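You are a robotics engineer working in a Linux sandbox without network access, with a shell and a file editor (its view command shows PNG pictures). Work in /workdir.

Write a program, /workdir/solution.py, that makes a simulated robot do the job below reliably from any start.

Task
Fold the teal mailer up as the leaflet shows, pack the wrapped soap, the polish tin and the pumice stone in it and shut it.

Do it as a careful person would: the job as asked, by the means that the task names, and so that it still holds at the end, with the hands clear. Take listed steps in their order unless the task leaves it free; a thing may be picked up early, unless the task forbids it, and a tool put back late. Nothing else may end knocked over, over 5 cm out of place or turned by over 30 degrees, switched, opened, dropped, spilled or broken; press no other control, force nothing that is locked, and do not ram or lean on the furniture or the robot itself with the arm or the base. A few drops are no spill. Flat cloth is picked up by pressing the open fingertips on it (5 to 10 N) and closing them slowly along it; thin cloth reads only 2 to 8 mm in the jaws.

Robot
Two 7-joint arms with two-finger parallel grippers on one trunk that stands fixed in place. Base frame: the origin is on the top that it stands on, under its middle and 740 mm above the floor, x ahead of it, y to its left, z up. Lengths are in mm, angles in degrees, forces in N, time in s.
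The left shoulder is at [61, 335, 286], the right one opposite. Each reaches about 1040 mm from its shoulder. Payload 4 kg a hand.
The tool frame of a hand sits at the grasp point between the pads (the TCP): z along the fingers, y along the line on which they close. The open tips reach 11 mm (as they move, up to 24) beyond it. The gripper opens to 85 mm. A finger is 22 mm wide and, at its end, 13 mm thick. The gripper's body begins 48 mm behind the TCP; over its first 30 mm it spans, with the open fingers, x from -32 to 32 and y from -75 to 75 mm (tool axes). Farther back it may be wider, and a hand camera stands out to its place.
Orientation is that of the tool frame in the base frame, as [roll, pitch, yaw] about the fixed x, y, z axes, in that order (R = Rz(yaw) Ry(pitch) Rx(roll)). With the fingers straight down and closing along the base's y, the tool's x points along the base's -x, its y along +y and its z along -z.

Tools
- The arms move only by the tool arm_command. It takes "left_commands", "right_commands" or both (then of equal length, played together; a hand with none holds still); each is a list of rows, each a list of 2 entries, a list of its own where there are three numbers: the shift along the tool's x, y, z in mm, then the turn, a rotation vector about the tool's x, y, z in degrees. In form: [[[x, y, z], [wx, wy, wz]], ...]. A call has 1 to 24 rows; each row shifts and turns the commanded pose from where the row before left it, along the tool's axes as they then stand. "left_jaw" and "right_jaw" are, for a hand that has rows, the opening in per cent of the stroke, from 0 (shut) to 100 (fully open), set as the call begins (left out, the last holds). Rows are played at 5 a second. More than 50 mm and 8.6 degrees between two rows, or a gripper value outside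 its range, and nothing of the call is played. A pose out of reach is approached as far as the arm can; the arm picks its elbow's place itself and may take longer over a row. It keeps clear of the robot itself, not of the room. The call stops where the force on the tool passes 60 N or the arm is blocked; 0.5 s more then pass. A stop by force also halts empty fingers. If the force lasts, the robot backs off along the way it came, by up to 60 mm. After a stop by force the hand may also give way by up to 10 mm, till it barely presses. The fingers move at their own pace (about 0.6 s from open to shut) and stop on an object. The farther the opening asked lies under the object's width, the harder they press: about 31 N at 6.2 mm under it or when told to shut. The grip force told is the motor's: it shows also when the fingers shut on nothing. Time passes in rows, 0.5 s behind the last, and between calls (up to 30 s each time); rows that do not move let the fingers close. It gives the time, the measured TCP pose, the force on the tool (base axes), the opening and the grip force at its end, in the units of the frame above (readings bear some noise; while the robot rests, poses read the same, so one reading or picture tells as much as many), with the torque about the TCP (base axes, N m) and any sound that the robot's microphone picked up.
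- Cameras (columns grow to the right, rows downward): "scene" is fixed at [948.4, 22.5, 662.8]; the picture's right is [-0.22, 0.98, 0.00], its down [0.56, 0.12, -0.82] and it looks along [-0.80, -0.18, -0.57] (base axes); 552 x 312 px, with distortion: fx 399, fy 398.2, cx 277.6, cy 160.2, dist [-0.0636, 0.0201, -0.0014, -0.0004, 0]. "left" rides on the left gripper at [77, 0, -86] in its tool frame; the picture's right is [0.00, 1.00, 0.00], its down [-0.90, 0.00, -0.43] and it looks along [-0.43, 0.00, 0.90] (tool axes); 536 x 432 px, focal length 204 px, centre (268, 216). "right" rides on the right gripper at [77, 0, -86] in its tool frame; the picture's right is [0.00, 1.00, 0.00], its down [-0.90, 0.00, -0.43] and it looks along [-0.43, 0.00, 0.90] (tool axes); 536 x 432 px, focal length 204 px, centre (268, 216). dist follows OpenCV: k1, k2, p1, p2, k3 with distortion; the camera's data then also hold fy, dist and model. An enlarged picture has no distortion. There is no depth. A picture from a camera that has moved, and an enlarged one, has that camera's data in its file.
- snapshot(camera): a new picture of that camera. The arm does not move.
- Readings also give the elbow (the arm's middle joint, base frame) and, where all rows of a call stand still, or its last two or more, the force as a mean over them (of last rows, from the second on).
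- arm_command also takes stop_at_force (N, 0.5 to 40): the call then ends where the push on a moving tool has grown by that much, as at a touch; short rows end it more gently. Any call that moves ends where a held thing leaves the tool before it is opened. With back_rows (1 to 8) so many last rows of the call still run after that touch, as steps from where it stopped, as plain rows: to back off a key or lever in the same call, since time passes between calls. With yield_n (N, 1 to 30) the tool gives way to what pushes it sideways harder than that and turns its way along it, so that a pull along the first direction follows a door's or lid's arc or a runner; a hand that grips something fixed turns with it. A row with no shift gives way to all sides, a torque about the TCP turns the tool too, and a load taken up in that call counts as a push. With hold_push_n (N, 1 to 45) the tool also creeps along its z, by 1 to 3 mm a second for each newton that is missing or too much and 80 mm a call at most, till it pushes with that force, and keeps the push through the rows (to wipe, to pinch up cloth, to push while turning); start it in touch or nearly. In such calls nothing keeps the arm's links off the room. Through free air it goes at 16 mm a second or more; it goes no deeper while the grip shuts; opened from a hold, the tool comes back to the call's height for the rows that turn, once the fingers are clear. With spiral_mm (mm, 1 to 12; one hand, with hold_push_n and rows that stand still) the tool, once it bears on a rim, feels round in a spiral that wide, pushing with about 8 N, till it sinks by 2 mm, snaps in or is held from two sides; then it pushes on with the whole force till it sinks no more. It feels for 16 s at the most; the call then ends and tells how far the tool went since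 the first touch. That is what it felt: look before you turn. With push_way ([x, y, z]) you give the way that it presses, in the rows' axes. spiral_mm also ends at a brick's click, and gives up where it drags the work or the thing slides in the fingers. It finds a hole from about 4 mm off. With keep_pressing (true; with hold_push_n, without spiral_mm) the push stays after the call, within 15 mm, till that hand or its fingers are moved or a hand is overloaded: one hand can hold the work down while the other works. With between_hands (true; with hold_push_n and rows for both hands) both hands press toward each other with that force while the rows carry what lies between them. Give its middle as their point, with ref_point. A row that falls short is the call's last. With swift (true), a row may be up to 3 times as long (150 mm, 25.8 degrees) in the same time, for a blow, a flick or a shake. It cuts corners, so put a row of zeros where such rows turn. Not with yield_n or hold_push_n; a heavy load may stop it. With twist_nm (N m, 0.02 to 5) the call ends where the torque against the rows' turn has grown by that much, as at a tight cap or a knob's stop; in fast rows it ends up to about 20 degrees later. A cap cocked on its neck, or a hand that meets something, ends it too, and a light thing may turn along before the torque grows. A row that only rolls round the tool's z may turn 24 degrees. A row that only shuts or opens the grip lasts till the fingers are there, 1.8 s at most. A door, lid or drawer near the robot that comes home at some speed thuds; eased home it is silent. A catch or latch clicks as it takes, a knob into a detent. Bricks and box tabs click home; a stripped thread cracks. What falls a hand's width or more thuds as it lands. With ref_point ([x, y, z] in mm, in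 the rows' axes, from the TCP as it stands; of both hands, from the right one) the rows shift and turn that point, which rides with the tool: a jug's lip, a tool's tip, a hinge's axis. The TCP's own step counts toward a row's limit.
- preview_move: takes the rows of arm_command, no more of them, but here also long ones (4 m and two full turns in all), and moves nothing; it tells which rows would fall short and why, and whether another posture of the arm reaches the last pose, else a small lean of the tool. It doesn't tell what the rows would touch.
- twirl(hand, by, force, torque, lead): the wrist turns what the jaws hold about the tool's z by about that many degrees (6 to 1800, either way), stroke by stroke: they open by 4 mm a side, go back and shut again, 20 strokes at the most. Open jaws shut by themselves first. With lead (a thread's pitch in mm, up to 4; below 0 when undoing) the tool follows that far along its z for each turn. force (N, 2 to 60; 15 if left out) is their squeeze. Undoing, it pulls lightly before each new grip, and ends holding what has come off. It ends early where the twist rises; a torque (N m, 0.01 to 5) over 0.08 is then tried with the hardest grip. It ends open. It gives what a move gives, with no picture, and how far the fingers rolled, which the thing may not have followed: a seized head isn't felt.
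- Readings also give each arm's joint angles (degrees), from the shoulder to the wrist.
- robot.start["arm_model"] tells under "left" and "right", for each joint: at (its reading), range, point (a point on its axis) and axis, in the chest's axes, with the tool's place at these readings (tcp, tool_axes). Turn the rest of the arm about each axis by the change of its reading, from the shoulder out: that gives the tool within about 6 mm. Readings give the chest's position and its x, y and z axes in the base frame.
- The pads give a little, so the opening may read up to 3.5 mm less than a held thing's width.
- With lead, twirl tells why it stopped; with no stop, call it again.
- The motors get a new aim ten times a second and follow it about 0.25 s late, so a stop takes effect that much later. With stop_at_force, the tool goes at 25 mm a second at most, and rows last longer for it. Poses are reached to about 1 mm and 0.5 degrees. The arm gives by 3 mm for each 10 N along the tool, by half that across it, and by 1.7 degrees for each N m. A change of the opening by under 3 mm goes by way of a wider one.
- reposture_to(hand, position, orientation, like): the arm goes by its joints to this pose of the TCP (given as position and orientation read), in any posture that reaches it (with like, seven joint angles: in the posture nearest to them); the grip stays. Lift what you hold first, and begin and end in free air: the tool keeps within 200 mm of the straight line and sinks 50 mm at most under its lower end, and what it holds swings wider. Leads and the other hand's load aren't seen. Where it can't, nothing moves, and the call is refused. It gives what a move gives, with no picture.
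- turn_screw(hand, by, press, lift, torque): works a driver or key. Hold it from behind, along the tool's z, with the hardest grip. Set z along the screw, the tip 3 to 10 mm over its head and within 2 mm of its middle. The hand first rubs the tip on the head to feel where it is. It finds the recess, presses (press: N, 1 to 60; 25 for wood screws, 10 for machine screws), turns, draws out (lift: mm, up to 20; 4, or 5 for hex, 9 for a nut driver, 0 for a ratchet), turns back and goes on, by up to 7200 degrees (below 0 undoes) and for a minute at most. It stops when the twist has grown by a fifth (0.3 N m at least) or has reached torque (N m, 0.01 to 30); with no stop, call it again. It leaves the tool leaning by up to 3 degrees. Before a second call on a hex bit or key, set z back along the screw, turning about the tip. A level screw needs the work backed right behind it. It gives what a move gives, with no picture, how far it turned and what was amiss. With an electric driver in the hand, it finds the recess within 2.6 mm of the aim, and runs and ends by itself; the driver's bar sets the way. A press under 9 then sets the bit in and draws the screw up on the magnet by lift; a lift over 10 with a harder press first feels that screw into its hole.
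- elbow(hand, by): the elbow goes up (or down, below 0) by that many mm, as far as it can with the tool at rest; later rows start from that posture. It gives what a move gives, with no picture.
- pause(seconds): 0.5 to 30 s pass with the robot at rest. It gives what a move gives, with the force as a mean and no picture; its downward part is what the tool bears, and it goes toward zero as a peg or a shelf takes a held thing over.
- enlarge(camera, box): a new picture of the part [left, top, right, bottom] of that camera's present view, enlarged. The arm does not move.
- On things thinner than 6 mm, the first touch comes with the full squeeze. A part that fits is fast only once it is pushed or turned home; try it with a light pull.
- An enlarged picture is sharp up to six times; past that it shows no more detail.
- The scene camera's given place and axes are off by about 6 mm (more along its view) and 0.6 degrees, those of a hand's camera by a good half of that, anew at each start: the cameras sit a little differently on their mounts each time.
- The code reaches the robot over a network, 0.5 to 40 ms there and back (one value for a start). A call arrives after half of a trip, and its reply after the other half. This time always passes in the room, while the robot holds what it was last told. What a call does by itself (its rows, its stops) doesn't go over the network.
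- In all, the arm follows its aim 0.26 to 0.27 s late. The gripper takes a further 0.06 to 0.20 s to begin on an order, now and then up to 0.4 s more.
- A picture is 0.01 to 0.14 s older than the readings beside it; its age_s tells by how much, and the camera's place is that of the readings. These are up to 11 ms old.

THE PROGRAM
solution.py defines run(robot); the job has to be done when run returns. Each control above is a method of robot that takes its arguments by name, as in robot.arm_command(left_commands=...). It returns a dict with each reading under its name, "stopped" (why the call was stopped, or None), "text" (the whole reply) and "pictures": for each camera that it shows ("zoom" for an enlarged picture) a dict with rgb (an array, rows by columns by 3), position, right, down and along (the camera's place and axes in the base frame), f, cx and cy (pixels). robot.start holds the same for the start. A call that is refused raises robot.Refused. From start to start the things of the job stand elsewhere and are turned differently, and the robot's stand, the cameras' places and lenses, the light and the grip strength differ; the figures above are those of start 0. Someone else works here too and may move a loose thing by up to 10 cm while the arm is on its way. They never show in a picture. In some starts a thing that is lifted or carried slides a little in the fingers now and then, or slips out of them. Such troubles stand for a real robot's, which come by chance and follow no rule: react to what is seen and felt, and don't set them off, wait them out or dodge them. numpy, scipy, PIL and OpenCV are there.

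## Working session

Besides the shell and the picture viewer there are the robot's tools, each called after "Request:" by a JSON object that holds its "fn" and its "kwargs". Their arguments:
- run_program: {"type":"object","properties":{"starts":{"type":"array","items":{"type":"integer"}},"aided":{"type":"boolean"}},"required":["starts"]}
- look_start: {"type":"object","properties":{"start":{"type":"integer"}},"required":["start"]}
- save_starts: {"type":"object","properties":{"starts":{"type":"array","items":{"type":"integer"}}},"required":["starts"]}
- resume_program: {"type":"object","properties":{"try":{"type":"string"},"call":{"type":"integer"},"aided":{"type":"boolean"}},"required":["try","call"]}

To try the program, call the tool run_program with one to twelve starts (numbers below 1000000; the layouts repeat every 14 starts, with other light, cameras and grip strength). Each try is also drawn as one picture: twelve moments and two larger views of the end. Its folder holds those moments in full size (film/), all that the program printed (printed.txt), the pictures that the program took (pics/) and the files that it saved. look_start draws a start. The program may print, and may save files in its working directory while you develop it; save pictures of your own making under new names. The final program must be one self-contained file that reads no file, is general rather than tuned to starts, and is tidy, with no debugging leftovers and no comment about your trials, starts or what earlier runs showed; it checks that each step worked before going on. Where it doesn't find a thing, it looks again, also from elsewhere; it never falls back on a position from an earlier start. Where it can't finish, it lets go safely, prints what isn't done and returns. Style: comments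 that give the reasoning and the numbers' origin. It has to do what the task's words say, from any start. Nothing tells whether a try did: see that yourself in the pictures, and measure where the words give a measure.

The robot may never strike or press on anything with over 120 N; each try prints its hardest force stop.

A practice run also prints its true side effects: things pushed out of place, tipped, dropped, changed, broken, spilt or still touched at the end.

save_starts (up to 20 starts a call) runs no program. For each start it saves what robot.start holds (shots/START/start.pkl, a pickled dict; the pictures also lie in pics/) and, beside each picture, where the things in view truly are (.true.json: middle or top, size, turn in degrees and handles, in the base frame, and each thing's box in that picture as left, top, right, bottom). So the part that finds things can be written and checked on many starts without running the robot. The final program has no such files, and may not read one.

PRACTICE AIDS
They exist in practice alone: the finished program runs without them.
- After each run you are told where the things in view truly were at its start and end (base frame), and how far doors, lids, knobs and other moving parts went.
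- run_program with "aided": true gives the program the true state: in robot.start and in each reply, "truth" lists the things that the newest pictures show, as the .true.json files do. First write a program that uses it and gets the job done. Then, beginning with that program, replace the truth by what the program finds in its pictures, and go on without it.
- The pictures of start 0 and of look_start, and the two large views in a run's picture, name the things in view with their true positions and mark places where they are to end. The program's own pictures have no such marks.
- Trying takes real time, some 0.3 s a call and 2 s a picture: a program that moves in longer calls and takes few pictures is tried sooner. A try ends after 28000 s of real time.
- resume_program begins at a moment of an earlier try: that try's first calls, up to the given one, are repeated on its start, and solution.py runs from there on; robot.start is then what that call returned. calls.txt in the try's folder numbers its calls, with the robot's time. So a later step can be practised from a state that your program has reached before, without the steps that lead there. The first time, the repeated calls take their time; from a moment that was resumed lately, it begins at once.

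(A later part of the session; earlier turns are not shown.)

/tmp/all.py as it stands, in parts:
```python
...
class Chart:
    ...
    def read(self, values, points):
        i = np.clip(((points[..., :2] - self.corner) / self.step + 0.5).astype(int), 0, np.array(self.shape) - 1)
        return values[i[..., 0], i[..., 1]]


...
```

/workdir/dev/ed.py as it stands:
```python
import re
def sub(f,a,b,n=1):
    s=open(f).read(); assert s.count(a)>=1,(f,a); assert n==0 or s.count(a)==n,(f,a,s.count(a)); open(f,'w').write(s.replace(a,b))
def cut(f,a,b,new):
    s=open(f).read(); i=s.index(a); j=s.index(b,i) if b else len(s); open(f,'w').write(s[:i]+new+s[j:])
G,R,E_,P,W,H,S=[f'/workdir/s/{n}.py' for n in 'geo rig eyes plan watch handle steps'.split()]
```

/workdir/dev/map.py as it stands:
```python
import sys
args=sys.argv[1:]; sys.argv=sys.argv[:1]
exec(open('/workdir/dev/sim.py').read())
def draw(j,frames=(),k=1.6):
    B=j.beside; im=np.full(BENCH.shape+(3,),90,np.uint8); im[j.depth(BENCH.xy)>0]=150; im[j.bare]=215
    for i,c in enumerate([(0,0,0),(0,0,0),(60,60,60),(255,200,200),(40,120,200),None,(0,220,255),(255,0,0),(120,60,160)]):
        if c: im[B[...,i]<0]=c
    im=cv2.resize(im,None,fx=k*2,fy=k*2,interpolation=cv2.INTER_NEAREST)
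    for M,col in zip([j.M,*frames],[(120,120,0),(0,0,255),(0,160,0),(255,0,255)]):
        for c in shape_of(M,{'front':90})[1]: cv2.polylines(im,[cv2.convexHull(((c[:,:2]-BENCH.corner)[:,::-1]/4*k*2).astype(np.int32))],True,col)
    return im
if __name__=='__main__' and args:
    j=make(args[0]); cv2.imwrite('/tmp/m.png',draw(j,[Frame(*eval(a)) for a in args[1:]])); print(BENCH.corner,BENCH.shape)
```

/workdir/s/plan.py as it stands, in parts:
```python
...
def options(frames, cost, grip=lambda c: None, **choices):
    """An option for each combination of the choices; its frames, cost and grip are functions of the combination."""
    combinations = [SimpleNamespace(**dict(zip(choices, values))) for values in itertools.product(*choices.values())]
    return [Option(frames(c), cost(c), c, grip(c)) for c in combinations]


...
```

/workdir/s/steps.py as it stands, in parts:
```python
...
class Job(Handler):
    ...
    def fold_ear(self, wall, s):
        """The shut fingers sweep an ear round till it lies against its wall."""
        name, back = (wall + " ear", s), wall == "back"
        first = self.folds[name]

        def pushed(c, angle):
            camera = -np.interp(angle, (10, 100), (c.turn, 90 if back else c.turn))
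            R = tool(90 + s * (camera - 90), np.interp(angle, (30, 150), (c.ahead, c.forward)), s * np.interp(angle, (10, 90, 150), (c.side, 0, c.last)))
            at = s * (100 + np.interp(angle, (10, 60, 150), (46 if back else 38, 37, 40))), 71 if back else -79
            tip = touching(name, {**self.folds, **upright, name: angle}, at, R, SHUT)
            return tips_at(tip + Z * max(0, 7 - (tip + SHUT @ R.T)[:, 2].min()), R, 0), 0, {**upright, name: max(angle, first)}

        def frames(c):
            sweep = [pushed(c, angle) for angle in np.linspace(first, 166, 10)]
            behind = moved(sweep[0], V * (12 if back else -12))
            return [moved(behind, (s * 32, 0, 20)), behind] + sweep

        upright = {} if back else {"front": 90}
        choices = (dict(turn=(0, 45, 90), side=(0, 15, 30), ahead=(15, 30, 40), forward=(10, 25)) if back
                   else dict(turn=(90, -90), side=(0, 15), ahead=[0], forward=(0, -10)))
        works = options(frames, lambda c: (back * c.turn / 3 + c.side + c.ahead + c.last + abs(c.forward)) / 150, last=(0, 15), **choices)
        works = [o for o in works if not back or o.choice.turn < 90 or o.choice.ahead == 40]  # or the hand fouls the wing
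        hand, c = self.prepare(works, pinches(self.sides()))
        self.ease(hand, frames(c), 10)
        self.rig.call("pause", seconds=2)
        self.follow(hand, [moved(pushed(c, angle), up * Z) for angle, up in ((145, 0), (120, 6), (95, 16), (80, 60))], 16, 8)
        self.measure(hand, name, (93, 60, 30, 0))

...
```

```bash
cd /workdir; python3 - <<'E'
exec(open('dev/ed.py').read())
sub(S,"(46 if back else 38, 37, 40)","(46 if back else 44, 37, 40)")
sub(S,'''        works = options(frames, lambda c: (back * c.turn / 3 + c.side + c.ahead + c.last + abs(c.forward)) / 150, last=(0, 15), **choices)
''','''        # The fingers widen upward. Unless they turn or lean, they meet the ear so near its crease that the whole mailer swings round.
        works = options(frames, lambda c: ((c.turn / 3 + c.side if back else 60 - 4 * c.side) + c.ahead + c.last + abs(c.forward)) / 150,
                        last=(0, 15), **choices)
''')
E
cat s/plan.py
```

```text
# ----------------------------------------------------------------- planning
# What hands and card keep clear of: its height, how much it leans away, the least margin, the margin beyond that which
# costs nothing, and the cost of coming closer than the least. The neighbours' boards are low, but rods up to 150 mm
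# stand on them. Goods that are in the way can be set aside.
OBSTACLES = {
    "feet": (350, 0, 8, 25, np.inf), "mast": (900, 0, 8, 25, np.inf), "mast's foot": (95, 0, 5, 20, np.inf),
    "leaflets": (900, 0.4, 5, 20, np.inf), "boards": (35, 0, 3, 15, np.inf), "rods": (165, 0, 0, 25, 1.5),
    **{name: (18, 0, 3, 12, 1.2) for name in THINGS},
}
TOP, LEAN, LEAST, AMPLE, PRICE = np.array(list(OBSTACLES.values()), np.float32).T
LOAD = np.array([(-50, 50, -30, 30, -5, 45)])  # any of the goods in the jaws, as a box in the tool frame


def shortfall(margin, ample):
    """The cost of a margin: none if it is ample, 1 at 0, endless below."""
    return np.where(margin < 0, np.inf, np.maximum(0, 1 - margin / ample) ** 2)


def crowding(margins):
    return np.where(margins < 0, PRICE, np.minimum(PRICE / 2, 1) * np.maximum(0, 1 - margins / AMPLE) ** 2).sum(-1)


def lowest(points):
    """All obstacles stand on the bench, so that only the lowest point over each spot counts."""
    return thinned(points[np.argsort(points[:, 2])], (10, 10, 1e4))


def stacked(poses):
    return np.array([p for p, _ in poses]), np.array([R for _, R in poses])


def arm_gap(a, b):
    """The distance between the middles of two arms, less their 50 mm radius. The grippers are left to hand_gap."""
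    apart = size(a[..., :, None, :] - b[..., None, :, :])
    apart[..., -3:, -3:] = np.inf
    return apart.min((-1, -2)) - 100


def hand_gap(a, a_width, b, b_width):
    if size((a[0] - 80 * a[1][:, 2]) - (b[0] - 80 * b[1][:, 2])) > 290:
        return 30
    return min(gap(a, hull(a_width), skin(b, b_width)), gap(b, hull(b_width), skin(a, a_width)))


class Option:
    """One way for a hand to do a step. Each frame is a pose on the work, the opening, and the folds that it makes.

    The first frame is in free air. `grip` names the hold that the option takes, if any."""

    def __init__(self, frames, cost=0, choice=None, grip=None):
        self.frames, self.cost, self.choice, self.grip = frames, np.full(2, 1.0) * cost, choice, grip
        self.p, self.R = stacked([frame[0] for frame in frames])

    def cloud(self):
        return lowest(np.vstack([skin(pose, width) for pose, width, _ in self.frames]))

    def at(self, places):
        return spread(places, self.p), spins(places)[:, None] @ self.R

    def poses(self, frame):
        return [frame.pose(pose) for pose, _, _ in self.frames]


def options(frames, cost, grip=lambda c: None, **choices):
    """An option for each combination of the choices; its frames, cost and grip are functions of the combination."""
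    combinations = [SimpleNamespace(**dict(zip(choices, values))) for values in itertools.product(*choices.values())]
    return [Option(frames(c), cost(c), c, grip(c)) for c in combinations]


class Space:
    """What stands where, and which places, poses and paths have room."""

    def __init__(self, rig):
        self.rig, self.M, self.folds, self.things = rig, None, {}, {}
        self.grips, self.tried, self.dead_ends = dict.fromkeys(HANDS), [], []
        self.normal, self.edge, self.bare = U, np.inf, None
        self.beside = np.full(BENCH.shape + (len(OBSTACLES),), 999, np.float32)
        plate = np.maximum(MAST_PLATE[0, 0:4:2] - BENCH.xy, BENCH.xy - MAST_PLATE[0, 1:4:2]).max(-1)
        self.mark("feet", np.min([size(BENCH.xy - s[:2]) for s in rig.shoulder.values()], 0) - 50)
        self.mark("mast", from_mast(lifted(BENCH.xy, 50)) - 22)
        self.mark("mast's foot", np.minimum(size(BENCH.xy) - 52, plate))
        # Until the bench has been looked at, the hands stay high and ahead.
        self.mark("leaflets", BENCH.xy[..., 0] - 170)
        self.mark("rods", -1)

    def mark(self, name, distance):
        self.beside[..., list(OBSTACLES).index(name)] = distance

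    def note(self, name, frame):
        """Notes where one of the goods lies on the bench; None while it doesn't."""
        self.things[name] = frame
        self.mark(name, footprint(name, frame.inv(lifted(BENCH.xy, 0))) if frame else 999)

    def depth(self, points):
        """How far in from the bench's edge."""
        return self.edge - points[..., :2] @ self.normal[:2]

    def margins(self, points):
        z = np.float32(points[..., 2:])
        return np.maximum(BENCH.read(self.beside, points) + z * LEAN, z - TOP).min(-2, initial=999) - LEAST

    def card_margins(self, places, points):
        flat, raised = (self.margins(spread(places, lowest(points[(points[:, 2] < 6) == low]))) for low in (True, False))
        flat[:, :3] = np.maximum(flat[:, :3], AMPLE[:3] / 2)  # flat card slides under the robot's feet
        return np.minimum(flat, raised)

    def cover(self, places, name):
        """From 0 to 1: how much the raised card is in the way of a hand that comes for a thing."""
        points = card(self.folds)
        raised = spread(places, lowest(points[points[:, 2] > 25]))
        return ramp(size(raised[..., :2] - self.things[name].c[:2]).min(1, initial=999), 90, 0)

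    def arm(self, hand, p, R):
        return links(self.rig.shoulder[hand], p, R)

    def arm_margins(self, hand, p, R):
        """From the arm's limits, between its links and the mast, and from the sector behind its shoulder."""
        shoulder = self.rig.shoulder[hand]
        outward = np.degrees(np.arctan2((p[..., 1] - shoulder[1]) * np.sign(shoulder[1]), p[..., 0] - shoulder[0]))
        return np.stack([slack(shoulder, p, R), from_mast(self.arm(hand, p, R)).min(-1) - 78, 4 * (118 - abs(outward - 12))], -1)

    def rate(self, option, places):
        """What an option costs each hand at each place, from the arm's limits, from what stands around, and from ways not found."""
        p, R = option.at(places)
        costs = np.array([shortfall(self.arm_margins(hand, p, R).min(1), 30).sum(1) for hand in HANDS])
        some = np.isfinite(costs).any(0)
        costs[:, some] += crowding(self.margins(spread(places[some], option.cloud)))
        for hand, (q, Q) in self.dead_ends:  # a degree counts like 2 mm
            costs[HANDS.index(hand)] += 2.5 * ramp(size(p[:, 0] - q) + 80 * size(size(R[:, 0] - Q)), 170, 50)
        return costs + option.cost[:, None]

    def regrasp(self, option):
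        return np.array([0.25 * bool(option.grip and option.grip != self.grips[hand]) for hand in HANDS])[:, None]

    def places(self, shuffle=0):
        """Where the mailer may be brought, cheapest first, with the cost of that. The flat blank can't be turned.

        Each `shuffle` shifts the grid by another part of a step, so that a narrow gap is found at last."""
        part = shuffle * np.array([0.62, 0.41, 0.27]) % 1
        if self.folds.get("front", 0) < 45:
            places = self.M.row + table(range(-150, 151, 15), range(-150, 151, 15), [0]) + part * (15, 15, 0)
            costs = 0.8 + self.M.off(places) / 200
        else:
            depth, along, turn = (table(range(20, 220, 13), range(-480, 481, 24), range(-90, 91, 15)) - part * (13, 24, 15)).T
            centres = np.outer(self.edge - depth, self.normal) + np.outer(along, np.cross(Z, self.normal))
            places = np.column_stack([centres[:, :2], bearing(self.normal) + 90 + turn])
            costs = 0.35 + self.M.off(places) / 700
        return places[np.argsort(costs)], np.sort(costs)

    def choose(self, works, holds, give=5, overhang=0, shared=None, spacing=np.inf, reluctance=0, shunned=(), exposed=()):
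        """The cheapest place of the mailer, hand, working option and holding option.

        The hand's body may push flaps aside by `give` mm, and the floor may jut over the bench's edge by `overhang`.
        The hold lasts for the first `shared` frames; the hands should be within `spacing` of each other in u.
        Any move of the mailer costs `reluctance` more, and so does the neighbourhood of the `shunned` places.
        The card had better not cover the goods, least of all the `exposed` ones."""
        rest = card(self.folds)
        moved = [state[size(state - rest) > 4] for state in (card({**self.folds, **folds}) for _, _, folds in works[0].frames)]
        moving, held = thinned(np.vstack(moved), 6), thinned(np.vstack([rest, *moved[:shared]]), 6)

        @functools.cache
        def fitting(option):
            """What it costs on the card itself."""
            if option in works:
                margin = min(gap(pose, hull(width)[FINGERS:], card({**self.folds, **folds})) for pose, width, folds in option.frames) + give - 1.5
                cost = 4 - margin / 2 if -1.5 * give < margin < 0 else shortfall(margin, 5 + give)  # at need, flaps give farther
                return cost + 0.5 * self.tried.count(option.choice)
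            return shortfall(gap(option.frames[-1][0], hull(option.frames[-1][1])[FINGERS:], held) - 1.5, 5)

        @functools.cache
        def together(work, hold):
            least = 30
            for pose, width, _ in sorted(work.frames[:shared], key=lambda frame: size(frame[0][0] - hold.p[-1]))[:5]:
                least = min(least, hand_gap(pose, width, *hold.frames[-1][:2])) if least > 6 else least
            return shortfall(least - 6, 20) + ((work.p[0, 0] - hold.p[-1, 0]) / spacing) ** 2

        def rated(group, places, limit):
            costs = np.full((len(group), 2, len(places)), np.inf)
            for i, option in enumerate(group):
                if option.cost.min() < limit:
                    costs[i] = self.rate(option, places) + self.regrasp(option)
                    costs[i] += fitting(option) if costs[i].min() < limit else np.inf
            return costs

        best = SimpleNamespace(cost=np.inf)
        cheapest = sum(min(option.cost.min() for option in group) for group in (works, holds) if group)
        places, moves = self.places(len(shunned) + len(self.tried))
        batches = [(self.M.row, np.zeros(1))] + [(places[i:i + 400], moves[i:i + 400] + reluctance) for i in range(0, len(places), 400)]
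        for places, base in batches:
            if base[0] + cheapest > best.cost - 0.15:
                break
            stays, support = base[0] == 0, self.depth(spread(places, CORNERS["floor"])).min(1) + overhang - 8
            base = base + shortfall(support, 14) + crowding(self.card_margins(places, moving if stays else np.vstack([rest, moving])))
            base += sum(2 * ramp(place.off(places), 140, 40) for place in shunned)
            base += sum((3 if name in exposed else 0.5) * self.cover(places, name) for name in THINGS if self.things[name])
            places, base = (values[base + cheapest < best.cost] for values in (places, base))
            if not len(places):
                continue
            limit = best.cost - base.min()
            work_costs = rated(works, places, limit) + base
            hold_costs = rated(holds, places, best.cost - work_costs.min())[:, ::-1] if holds and work_costs.min() < best.cost else 0 * base[None, None]
            bounds = work_costs.min(0) + hold_costs.min(0)
            for h, i in zip(*np.unravel_index(np.argsort(bounds, None)[:40], bounds.shape)):
                if bounds[h, i] >= best.cost:
                    break
                hand, place = HANDS[h], self.M if stays else Frame(*places[i])
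                if not holds:
                    best = SimpleNamespace(cost=bounds[h, i], place=place, hand=hand, work=works[work_costs[:, h, i].argmin()], hold=None)
                    break
                costs = work_costs[:, h, i, None] + hold_costs[:, h, i]
                for w, k in zip(*np.unravel_index(np.argsort(costs, None)[:300], costs.shape)):
                    if costs[w, k] >= best.cost:
                        break
                    cost = costs[w, k] + together(works[w], holds[k])
                    if cost < best.cost:
                        mine, theirs = self.arm(hand, *works[w].at(place.row)), self.arm(other(hand), *holds[k].at(place.row))
                        crossed = (theirs[0, -1, -1, 1] - mine[0, :shared, -1, 1]) * (1, -1)[h]
                        cost += shortfall(arm_gap(mine[0, :shared], theirs[0, -1]).min() - 10, 50) + max(0, crossed.max()) / 70
                    if cost < best.cost:
                        best = SimpleNamespace(cost=cost, place=place, hand=hand, work=works[w], hold=holds[k])
        if best.cost == np.inf:
            raise Failed("there is no room for it")
        best.moving = moving
        return best

    def free(self, hand, path, width, care):
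        """Whether a hand gets along a path with that share of its margins. Near the ends it may be as close to things as it is there."""
        rig, partner = self.rig, other(hand)
        poses = [rig.aim[hand]] + between(rig.aim[hand], path, 30, 10)
        p, R = stacked(poses)
        boxes = np.vstack([hull(width), LOAD]) if rig.loaded == hand else hull(width)
        points = np.vstack([skin_at(round(width)), *points_on(boxes[-1:])])

        def kept(margins, ample):
            margins = np.reshape(margins, (len(p), -1))
            near = [margins[end] - 2 + np.maximum(0, size(p - p[end]) - 100)[:, None] / 4 for end in (0, -1)]
            return (margins >= np.minimum(ample * care, np.minimum(*near))).all()

        if not (kept(self.arm_margins(hand, p, R), 5) and kept(self.margins(points @ R.transpose(0, 2, 1) + p[:, None]), 12)
                and kept(arm_gap(self.arm(hand, p, R), self.arm(partner, *rig.aim[partner])), 15)
                and (rig.loaded != hand or kept(self.depth(p), 25))):
            return False
        cardboard = self.M.out(card(self.folds)) if self.M else np.zeros((0, 3))
        return kept([(gap(pose, boxes, cardboard), hand_gap(pose, width, rig.aim[partner], rig.width(partner))) for pose in poses], 15)

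    def ways(self, hand, goal):
        """Paths to a pose: draw back, swing round the shoulder at some height with the wrist rolling evenly, come in."""
        shoulder = self.rig.shoulder[hand]

        def raised(pose, height, backward):
            way = -pose[1][:, 2] if backward else Z
            return shifted(pose, way * max(0, height - pose[0][2]) / way[2])

        def polar(p, R):
            return np.array([bearing(p - shoulder), size((p - shoulder)[:2]), p[2], posture(shoulder, p, R)[2], *R[:, 2]])

        def from_polar(around, far, z, roll, *down):
            p, across = shoulder * (1, 1, 0) + heading(around) * far + Z * z, unit(np.cross(V, down))
            R = np.column_stack([across, np.cross(unit(down), across), unit(down)])
            return p, R @ rot(Z, posture(shoulder, p, R)[2] - roll)

        def swing(heights, backward, bulge):
            a, b = map(raised, (self.rig.aim[hand], goal), heights, backward)
            rows = np.linspace(polar(*a), polar(*b), 7) + np.outer(sn(np.linspace(0, 180, 7)), (*bulge, 0, 0, 0, 0))
            return [a, *(from_polar(*row) for row in rows[1:-1]), b, goal]

        yield [goal]
        for bulge, height, *backward in itertools.product((0, 80, -70, 170), (130, 190, 250, 320), (1, 0), (1, 0)):
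            path = swing((height, height), backward, (0, bulge, 0))
            yield from [path[:1] + path[-2:], path][bool(bulge):]
        rng = np.random.default_rng(0)  # at the limit of its reach, the arm gets round the lid by few ways only
        for _ in range(80):
            yield swing(rng.uniform(90, 300, 2), rng.integers(0, 2, 2), rng.uniform((-20, -120, 0), (20, 120, 70)))

    def draw_near(self, hand, goal, jaws, halts=2):
        """Follows a free path to a pose, all but its last stretch. False if there is none."""
        rig, half = self.rig, []
        paths = (path for care in (1, 0.3) for path in self.ways(hand, goal) if self.free(hand, path, jaws.get(hand, rig.width(hand)), care))
        for path in itertools.islice(paths, 4):
            if rig.reaches(hand, path[:-1] or path):
                if path[:-1]:
                    rig.move({hand: path[:-1]}, jaws=jaws)
                    rig.straighten(hand)
                return True
            half = max(half, path[:len(path) // 2], key=len)
        if not (halts and half and rig.reaches(hand, half)):
            return False
        rig.move({hand: half})  # a long swing may twist the arm against a stop, unless it is straightened on the way
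        rig.straighten(hand)
        return self.draw_near(hand, goal, jaws, halts - 1)

    def travel(self, hand, poses, width=None):
        """Takes a hand through free air to the first of some poses, in a posture from which it can follow the rest."""
        rig = self.rig
        up = [shifted(rig.aim[hand], Z * max(0, 270 - rig.aim[hand][0][2]))]
        if rig.flipped(hand) and self.free(hand, up, rig.width(hand), 0.3) and rig.reaches(hand, up):
            rig.move({hand: up})
            rig.straighten(hand)
        jaws = {} if width is None else {hand: width}
        if not (self.draw_near(hand, poses[0], jaws) and rig.reaches(hand, poses)):
            self.dead_ends.append((hand, poses[0]))
            raise NoWay(f"the {hand} hand finds no way")
        rig.move({hand: poses[:1]}, jaws=jaws)
        rig.settle(hand)
        rig.straighten(hand)
        rig.trail[hand] = [poses[0]]

    def go_to_best(self, hand, places, height, costs):
        """Takes a hand, upright and at that height, to the cheapest of some places that it finds a way to."""
        upright = Option([((Z * height, tool(0)), 85, {})])
        for _ in range(4):
            totals = costs + self.rate(upright, places)[HANDS.index(hand)]
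            with contextlib.suppress(NoWay):
                if totals.min() < np.inf:
                    return self.travel(hand, upright.poses(Frame(*places[totals.argmin()])))
        raise NoWay(f"the {hand} hand finds no free place")

    def make_way(self, hand, poses, room=190):
        """Parks a hand above the lid's height, clear of the poses that the other one is about to take."""
        rig, partner = self.rig, other(hand)
        p, R = stacked([rig.aim[partner]] + between(rig.aim[partner], poses, 60, 30))
        theirs = cKDTree(np.vstack([p, *self.arm(partner, p, R)]))

        def distance(p, R):
            return theirs.query(np.concatenate([p[:, None], self.arm(hand, p, R)[:, 4:]], 1))[0].min(1)

        if distance(*stacked([rig.aim[hand]]))[0] > room and rig.aim[hand][0][2] > 240:
            return
        around, far, turn = table(range(-75, 76, 15), (370, 440, 510), (-60, 0, 60)).T
        places = np.column_stack([rig.shoulder[hand][:2] + np.column_stack([far * cs(around), far * sn(around)]), around + turn])
        p = lifted(places[:, :2], 270)
        costs = 6 * np.maximum(0, 1 - distance(p, spins(places) @ tool(0)) / (room + 70))
        costs += (size(p - rig.aim[hand][0]) + abs(wrap(places[:, 2] - bearing(rig.aim[hand][1][:, 0])))) / 900
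        if self.M:  # out of the scene camera's way
            sight = cKDTree(np.linspace(self.M.c, rig.robot.start["pictures"]["scene"]["position"], 30))
            costs += 0.6 * np.maximum(0, 1 - sight.query(p + 80 * Z)[0] / 220)
        self.go_to_best(hand, places, 270, costs)
```

```bash
cd /workdir; W=150 ./lg 077_start16 4 8 | grep "===\|plan\|see \|look#\|preview\|FAILED" | cut -c1-150; python3 dev/map.py 077_start16:6 >/dev/null
```

```text
=== 4 raise the back wall call 118 t 135 cpu 9
 plan 2.60 at [ 285.1 -477.5 0.5] right [u=35 v=-56.5 cam=0 for=0 sid=15] hold [u=-50 v=88 cam=-135 for=-16 sid=0] 3.5s
 look#127 [ 201.1 -388.9 99.8] [2,1],0.2 share 0.91 fw=90/86 rfe=-21/-10 lfe=-15/-10 0.1s
 look#134 [ 288.7 -477.1 30.9] [0,1],0.1 share 0.91 fw=94/90 rfe=-20/-10 lfe=-10/-10 0.1s
 plan 2.34 at [ 285.1 -477.5 0.5] right [u=35 v=-56.5 cam=0 for=0 sid=15] hold [u=-50 v=88 cam=-135 for=-16 sid=0] 2.8s
 look#145 [ 288.9 -477.7 31. ] [0,2],0.0 share 0.94 fw=89/86 rfe=-17/-10 lfe=-10/-10 0.1s
 look#151 [ 285.1 -477.8 1.3] [-1,1],-0.3 share 0.91 fw=93/90 rfe=-13/-10 lfe=-10/-10 0.1s
 plan 1.68 at [ 285.1 -477.8 1.3] stay right [u=35 v=-56.5 cam=0 for=0 sid=15] hold [u=-50 v=88 cam=-135 for=-16 sid=0] 1.8s
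 look#156 [ 283.7 -477.8 1.3] [0,1],-0.3 share 0.93 fw=92/90 rfe=-12/-10 lfe=-10/-10 0.1s
 look#172 [ 282.5 -477.3 1.8] [1,0],-0.8 share 0.92 fw=92/90 rfe=-12/-10 lfe=-11/-10 bw=39/38 0.1s
=== 5 fold the back wall call 172 t 212 cpu 19
 plan 2.45 at [ 258.1 -357.8 180.5] right [s=-1 cam=180 sid=15] hold [u=-35 v=-56.5 cam=0 for=0 sid=0] 1.9s
 plan 3.79 at [ 254.1 -463.6 116.5] right [s=-1 cam=180 sid=15] hold [u=70 v=-56.5 cam=180 for=0 sid=15] 1.9s
 plan 4.02 at [ 246.9 -209.5 -7.6] left [s=-1 cam=180 sid=15] hold [u=35 v=-56.5 cam=0 for=0 sid=15] 1.8s
 see pumice stone [ 37. -149. 99.] true [38.0,-148.0,9.0] -81.0
 see pumice stone [ 38. -149. 100.] true [38.0,-148.0,9.0] -81.0
 plan 3.66 at [ 246.9 -209.5 -7.6] left [s=-1 cam=180 sid=15] hold [u=35 v=-56.5 cam=0 for=0 sid=15] 1.9s
 look#213 [ 282.7 -477.2 1.7] [-1,1],-0.7 share 0.94 fw=73/70 rfe=-11/-10 lfe=-11/-10 bw=38/38 0.1s
 look#219 [ 310.7 -286.3 1.3] [-1,0],-0.3 share 0.85 fw=93/90 rfe=-4/-10 lfe=-11/-10 bw=38/37 0.1s
 plan 3.47 at [ 246.9 -209.5 -7.6] left [s=-1 cam=180 sid=15] hold [u=70 v=-56.5 cam=0 for=0 sid=15] 1.7s
 look#226 [ 310.1 -286.3 1.1] [0,1],-0.1 share 0.95 fw=73/70 rfe=-9/-10 lfe=-11/-10 bw=38/37 0.1s
 look#232 [ 247.9 -210. -7.7] [0,0],0.7,tilt1 share 0.92 fw=92/90 rfe=-8/-10 lfe=-10/-10 bw=38/37 0.1s
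 plan 2.49 at [ 247.9 -210. -7.7] stay left [s=-1 cam=180 sid=15] hold [u=70 v=-56.5 cam=0 for=0 sid=15] 1.7s
 look#240 [ 247.7 -210.4 -7.6] [-1,0],0.6,tilt2 share 0.74 fw=88/90 rfe=-10/-10 lfe=-10/-10 bw=39/37 0.1s
 look#261 [ 249.4 -211.9 -1.5] [1,2],-0.5 share 0.95 fw=73/69 rfe=-10/-10 lfe=-11/-10 bw=83/84 rbe=-15/0 lbe=-14/-16 l=-29/-30 0.4s
=== 6 fold the first front ear call 261 t 334 cpu 42
 plan 1.72 at [ 284.9 -453.5 90.5] left [las=15 tur=90 sid=15 ahe=0 for=-10] hold [u=-70 v=-56.5 cam=180 for=0 sid=0] 2.0s
 look#274 [ 249.7 -211.4 -1.8] [0,1],-0.2 share 0.89 fw=74/69 rfe=-10/-10 lfe=-11/-10 bw=83/84 rbe=-15/0 lbe=-14/-16 l=-29/-30 0.1s
 look#280 [ 310.3 -239.6 0.9] [0,2],0.1 share 0.83 fw=90/90 rfe=-10/-10 lfe=-11/-10 bw=81/80 rbe=-15/-16 lbe=-14/-16 l=-30/-30 0.1s
 plan 2.02 at [ 284.9 -453.5 90.5] left [las=15 tur=-90 sid=15 ahe=0 for=-10] hold [u=-70 v=-56.5 cam=180 for=0 sid=0] 2.1s
 look#295 [ 309.3 -238.6 0.9] [0,2],-0.9 share 0.95 fw=73/70 rfe=-10/-10 lfe=-11/-10 bw=81/80 rbe=-15/-16 lbe=-14/-16 l=-29/-30 0.1s
 look#302 [ 287.2 -455.2 30.7] [0,0],-0.7 share 0.86 fw=93/90 rfe=-4/-10 lfe=-11/-10 bw=76/70 rbe=-14/-16 lbe=-15/-16 l=-31/-32 0.1s
 plan 2.27 at [ 284.9 -453.5 90.5] left [las=15 tur=-90 sid=15 ahe=0 for=-10] hold [u=-70 v=-56.5 cam=180 for=0 sid=0] 1.3s
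 look#305 [ 309.4 -454.3 61.2] [0,1],-0.2 share 0.84 fw=93/90 rfe=-2/-10 lfe=-11/-10 bw=73/73 rbe=-13/-13 lbe=-14/-16 l=-33/-32 0.1s
 plan 6.45 at [ 230.6 -190. 0.5] right [las=15 tur=-90 sid=15 ahe=0 for=-10] hold [u=-70 v=-56.5 cam=180 for=0 sid=15] 2.2s
 look#308 [ 336.6 -333.1 30.4] [1,1],-0.4 share 0.88 fw=93/89 rfe=-2/-10 lfe=-11/-10 bw=73/73 rbe=-12/-13 lbe=-14/-16 l=-31/-32 0.1s
 plan 6.32 at [ 230.6 -190. 0.5] right [las=15 tur=-90 sid=15 ahe=0 for=-10] hold [u=-70 v=-56.5 cam=180 for=0 sid=15] 2.3s
 look#316 [ 336.6 -333.2 30.4] [0,1],-0.4 share 0.91 fw=73/70 rfe=-8/-10 lfe=-11/-10 bw=73/73 rbe=-12/-13 lbe=-13/-16 l=-31/-32 0.1s
 look#322 [ 232.6 -194. 1.5] [-1,2],-0.5 share 0.86 fw=91/90 rfe=-5/-10 lfe=-11/-10 bw=73/74 rbe=-12/-13 lbe=-13/-16 l=-31/-32 0.1s
 plan 5.31 at [ 232.6 -194. 1.5] stay right [las=15 tur=-90 sid=15 ahe=0 for=-10] hold [u=-70 v=-56.5 cam=180 for=0 sid=15] 2.1s
 look#336 [ 229.4 -192.9 1.2] [2,2],-0.2 share 0.86 fw=74/70 rfe=-7/-10 lfe=-11/-10 bw=75/74 rbe=-12/-13 lbe=-14/-16 l=-30/-31 0.2s
 look#349 [ 231. -196.1 1.5] [-1,2],-0.5 share 0.94 fw=92/90 rfe=-9/-10 lfe=-11/-10 bw=74/74 rbe=-11/-13 lbe=-14/-16 l=-31/-31 0.1s
 look#355 [ 230.8 -196.9 1.5] [-1,2],-0.5 share 0.95 fw=93/90 rfe=93/96 lfe=-11/-10 bw=76/74 rbe=-11/-13 lbe=-14/-16 l=-32/-31 0.1s
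=== 7 fold the first back ear call 355 t 462 cpu 65
 plan 4.36 at [ 284.9 -453.5 90.5] left [las=15 tur=45 sid=30 ahe=15 for=10] hold [u=-70 v=-56.5 cam=0 for=0 sid=0] 5.1s
 plan 8.25 at [ 225.3 -151.9 -3.5] right [las=15 tur=90 sid=30 ahe=40 for=25] hold [u=-35 v=-56.5 cam=180 for=0 sid=-15] 4.7s
 plan 1.29 at [ 231.9 -334. 0.5] right [u=70 v=-56.5 cam=0 for=0 sid=15] hold [None] 0.7s
 look#376 [ 230. -196.1 1.6] [-1,2],-0.6 share 0.88 fw=76/70 rfe=93/96 lfe=-9/-10 bw=75/74 rbe=-12/-13 lbe=-14/-16 l=-32/-31 0.1s
 look#382 [ 294.4 -233.9 14.5] [1,-4],1.5 share 0.63 fw=90/90 rfe=93/96 lfe=-9/-10 bw=73/74 rbe=-12/-13 lbe=-14/-16 l=-33/-31 0.1s
 plan 1.35 at [ 231.9 -334. 180.5] left [u=-35 v=-56.5 cam=0 for=0 sid=0] hold [None] 0.7s
 look#395 [ 295.1 -238.9 15.9] [0,2],-0.9 share 0.95 fw=73/70 rfe=93/96 lfe=-10/-10 bw=76/75 rbe=-13/-13 lbe=-14/-16 l=-32/-31 0.1s
 look#401 [ 311.6 -287.4 0.7] [-1,1],-0.7 share 0.91 fw=90/90 rfe=93/96 lfe=-10/-10 bw=76/75 rbe=-13/-13 lbe=-14/-16 l=-31/-31 0.1s
 plan 1.54 at [ 231.9 -334. 0.5] right [u=35 v=-56.5 cam=0 for=0 sid=15] hold [None] 0.7s
 look#408 [ 311. -286.8 0.8] [0,2],-0.8 share 0.95 fw=74/70 rfe=93/96 lfe=-10/-10 bw=77/75 rbe=-13/-13 lbe=-14/-16 l=-32/-31 0.2s
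 look#414 [ 232.6 -336.2 0.9] [-1,1],-0.9 share 0.92 fw=90/90 rfe=93/96 lfe=-10/-10 bw=76/75 rbe=-13/-13 lbe=-14/-16 l=-31/-31 0.1s
 plan 0.25 at [ 232.6 -336.2 0.9] stay right [u=35 v=-56.5 cam=0 for=0 sid=15] hold [None] 0.0s
 plan 9.15 at [ 225.3 -151.9 -3.5] right [las=15 tur=45 sid=30 ahe=30 for=25] hold [u=-35 v=-56.5 cam=180 for=0 sid=-15] 5.2s
 see polish tin [113. -52. 0.] true [112.0,-52.0,9.0] -25.0
 see polish tin [114. -52. 0.] true [112.0,-52.0,9.0] -25.0
 plan 6.94 at [ 225.3 -151.9 -3.5] right [las=15 tur=90 sid=30 ahe=40 for=25] hold [u=-35 v=-56.5 cam=180 for=0 sid=-15] 5.7s
 look#451 [ 232. -335.5 1.2] [0,2],-0.2 share 0.94 fw=73/70 rfe=93/96 lfe=-11/-10 bw=77/76 rbe=-14/-13 lbe=-14/-16 l=-31/-31 0.1s
 look#457 [ 295.5 -238.8 1.3] [0,2],-0.3 share 0.91 fw=90/90 rfe=93/96 lfe=-10/-10 bw=77/75 rbe=-14/-13 lbe=-14/-16 l=-31/-31 0.1s
 plan 7.56 at [ 225.3 -151.9 -3.5] right [las=15 tur=0 sid=30 ahe=15 for=10] hold [u=-70 v=-56.5 cam=180 for=0 sid=-15] 5.5s
 look#462 [ 226. -150.5 -3.7] [0,2],-0.3,tilt1 share 0.91 fw=90/89 rfe=93/96 lfe=-10/-10 bw=77/76 rbe=-14/-13 lbe=-14/-16 l=-32/-31 0.2s
 plan 6.34 at [ 226. -150.5 -3.7] stay right [las=15 tur=0 sid=30 ahe=15 for=10] hold [u=-70 v=-56.5 cam=180 for=0 sid=-15] 5.0s
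 look#477 [ 225. -150.8 -3.9] [1,2],-0.1 share 0.89 fw=74/70 rfe=93/96 lfe=-10/-10 bw=77/76 rbe=-13/-13 lbe=-15/-16 l=-32/-31 0.2s
 look#490 [ 223.4 -153.3 -3.4] [0,2],-0.6 share 0.93 fw=91/90 rfe=93/96 lfe=-10/-10 bw=77/75 rbe=-12/-14 lbe=-15/-16 l=-32/-31 0.1s
 look#497 [ 223.5 -152.7 -3.3] [-1,2],-0.7 share 0.91 fw=91/90 rfe=93/96 lfe=-10/-10 bw=76/74 rbe=95/90 lbe=-17/-16 l=-32/-31 0.1s
=== 8 roll the first side wall call 497 t 679 cpu 118
 plan 2.86 at [ 230.6 -190. 0.5] right [tur=0 sid=15 for=25] hold [u=-70 v=-56.5 cam=180 for=0 sid=15] 1.8s
 look#516 [ 222.6 -152.1 -3.6] [-1,3],-0.4 share 0.74 fw=76/70 rfe=93/96 lfe=-9/-10 bw=75/75 rbe=96/90 lbe=-17/-16 l=-31/-31 0.1s
 look#522 [ 228.9 -186.6 -0.4] [0,-3],1.4 share 0.62 fw=90/90 rfe=93/96 lfe=-9/-10 bw=73/74 rbe=97/90 lbe=-17/-16 l=-34/-31 0.1s
 plan 2.20 at [ 228.9 -186.6 -0.4] stay right [tur=0 sid=15 for=25] hold [u=-70 v=-56.5 cam=180 for=0 sid=15] 1.5s
 look#533 [ 227.2 -191.1 0.7] [2,1],-0.7 share 0.69 fw=90/70 rfe=93/96 lfe=-1/-10 bw=76/75 rbe=97/90 lbe=-15/-16 l=-32/-31 0.1s
 look#546 [ 228.7 -193.8 1.5] [-2,2],-0.5 share 0.95 fw=93/90 rfe=93/96 lfe=-1/-10 bw=75/74 rbe=96/90 lbe=-15/-16 l=-31/-31 0.1s
 look#551 [ 228.2 -194.1 1.7] [-1,2],-0.7 share 0.95 fw=94/90 rfe=93/96 lfe=-1/-10 bw=84/84 rbe=96/90 lbe=-15/-16 l=-30/-31 0.2s
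 plan 5.14 at [ 283.9 -333.5 90.5] left [for=0 sid=15] hold [u=-70 v=-56.5 cam=180 for=0 sid=-15] 1.9s
 plan 1.56 at [ 231.9 -334. 0.5] right [u=70 v=-56.5 cam=0 for=0 sid=15] hold [None] 0.9s
 look#569 [ 228.2 -194.2 1.5] [-1,3],-0.5 share 0.73 fw=77/70 rfe=93/96 lfe=-2/-10 bw=82/81 rbe=96/90 lbe=-15/-16 l=-30/-31 0.1s
 look#575 [ 333.2 -237.8 1.6] [-1,2],-0.6 share 0.72 fw=91/90 rfe=93/96 lfe=-2/-10 bw=80/79 rbe=96/90 lbe=-15/-16 l=-31/-31 0.1s
 plan 1.46 at [ 231.9 -334. 0.5] right [u=35 v=-56.5 cam=0 for=0 sid=15] hold [None] 0.8s
 look#587 [ 332.4 -237.3 1.2] [0,1],-0.2 share 0.93 fw=73/70 rfe=93/96 lfe=-3/-10 bw=80/79 rbe=96/90 lbe=-15/-16 l=-30/-31 0.1s
 look#593 [ 232.7 -333.1 1.3] [-1,1],-0.3 share 0.88 fw=90/90 rfe=93/96 lfe=-4/-10 bw=79/78 rbe=96/90 lbe=-15/-16 l=-31/-31 0.1s
 plan 0.36 at [ 232.7 -333.1 1.3] stay right [u=35 v=-56.5 cam=0 for=0 sid=15] hold [None] 0.0s
 plan 6.44 at [ 230.2 -142. 0.5] right [for=15 sid=15] hold [u=-70 v=-56.5 cam=180 for=0 sid=-15] 1.8s
 see wrapped soap [287. -59. 174.] true [287.0,-57.0,9.0] 174.0
 see wrapped soap [288. -58. 175.] true [287.0,-57.0,9.0] 174.0
 plan 4.89 at [ 230.2 -142. 0.5] right [for=15 sid=15] hold [u=-70 v=-56.5 cam=180 for=0 sid=-15] 1.7s
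 look#636 [ 232.5 -333.8 1.4] [1,2],-0.4 share 0.91 fw=73/70 rfe=93/96 lfe=-6/-10 bw=79/77 rbe=96/90 lbe=-15/-16 l=-31/-31 0.2s
 look#643 [ 309.4 -238.8 1.2] [0,2],-0.2 share 0.91 fw=89/89 rfe=93/96 lfe=-7/-10 bw=78/77 rbe=96/90 lbe=-14/-16 l=-31/-31 0.1s
 plan 4.94 at [ 230.2 -142. 0.5] right [for=15 sid=15] hold [u=-70 v=-56.5 cam=180 for=0 sid=-15] 2.1s
 look#646 [ 231.6 -141.8 0.4] [0,2],-0.4 share 0.93 fw=89/89 rfe=93/96 lfe=-7/-10 bw=78/77 rbe=96/90 lbe=-15/-16 l=-32/-31 0.1s
 plan 3.54 at [ 231.6 -141.8 0.4] stay right [for=15 sid=15] hold [u=-70 v=-56.5 cam=180 for=0 sid=-15] 1.8s
 look#661 [ 230.9 -141.1 0.1] [1,2],-0.1 share 0.87 fw=74/70 rfe=93/96 lfe=-9/-10 bw=78/77 rbe=95/90 lbe=-15/-16 l=-31/-31 0.2s
 look#673 [ 231. -143.9 0.9] [-1,2],-0.9 share 0.93 fw=90/90 rfe=93/96 lfe=-9/-10 bw=77/76 rbe=96/90 lbe=-15/-16 l=-31/-31 0.1s
 look#690 [ 227.8 -144.2 0.8] [-1,1],-0.8 share 0.92 fw=90/90 rfe=93/96 lfe=-10/-10 bw=76/76 rbe=96/90 lbe=-16/-15 l=-31/-31 row=37/38 rwt=12/1 riw=13
FAILED the end strip does not roll in
 look#751 [ 227.9 -141.9 -0. ] [0,1],0.0 share 0.77 fw=73/70 rfe=95/96 lfe=-11/-10 bw=77/77 rbe=99/90 lbe=-19/-15 l=-29/-31 row=50/50 rwt=85/38 riw=85
```

View /tmp/m.png

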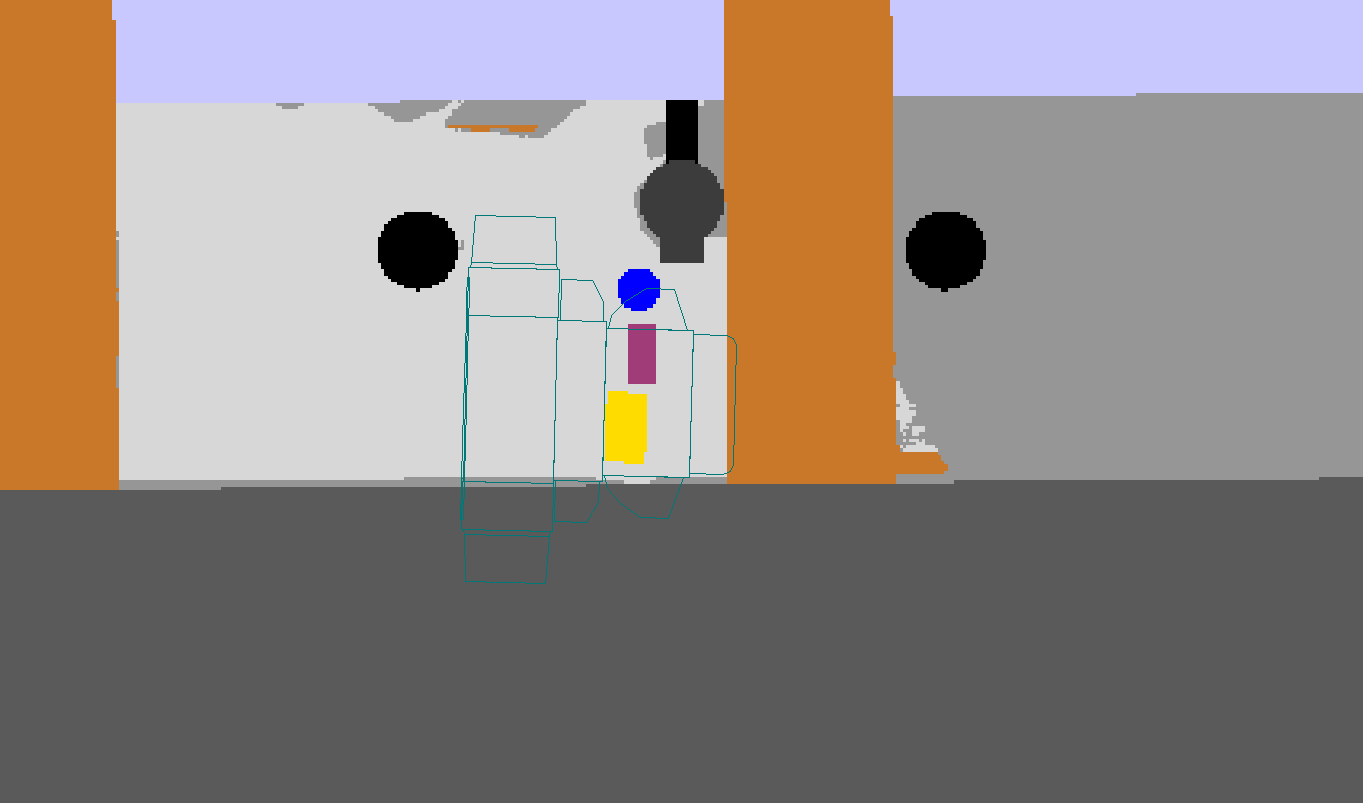

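```bash
cd /workdir; ./b
```

```text
built
```

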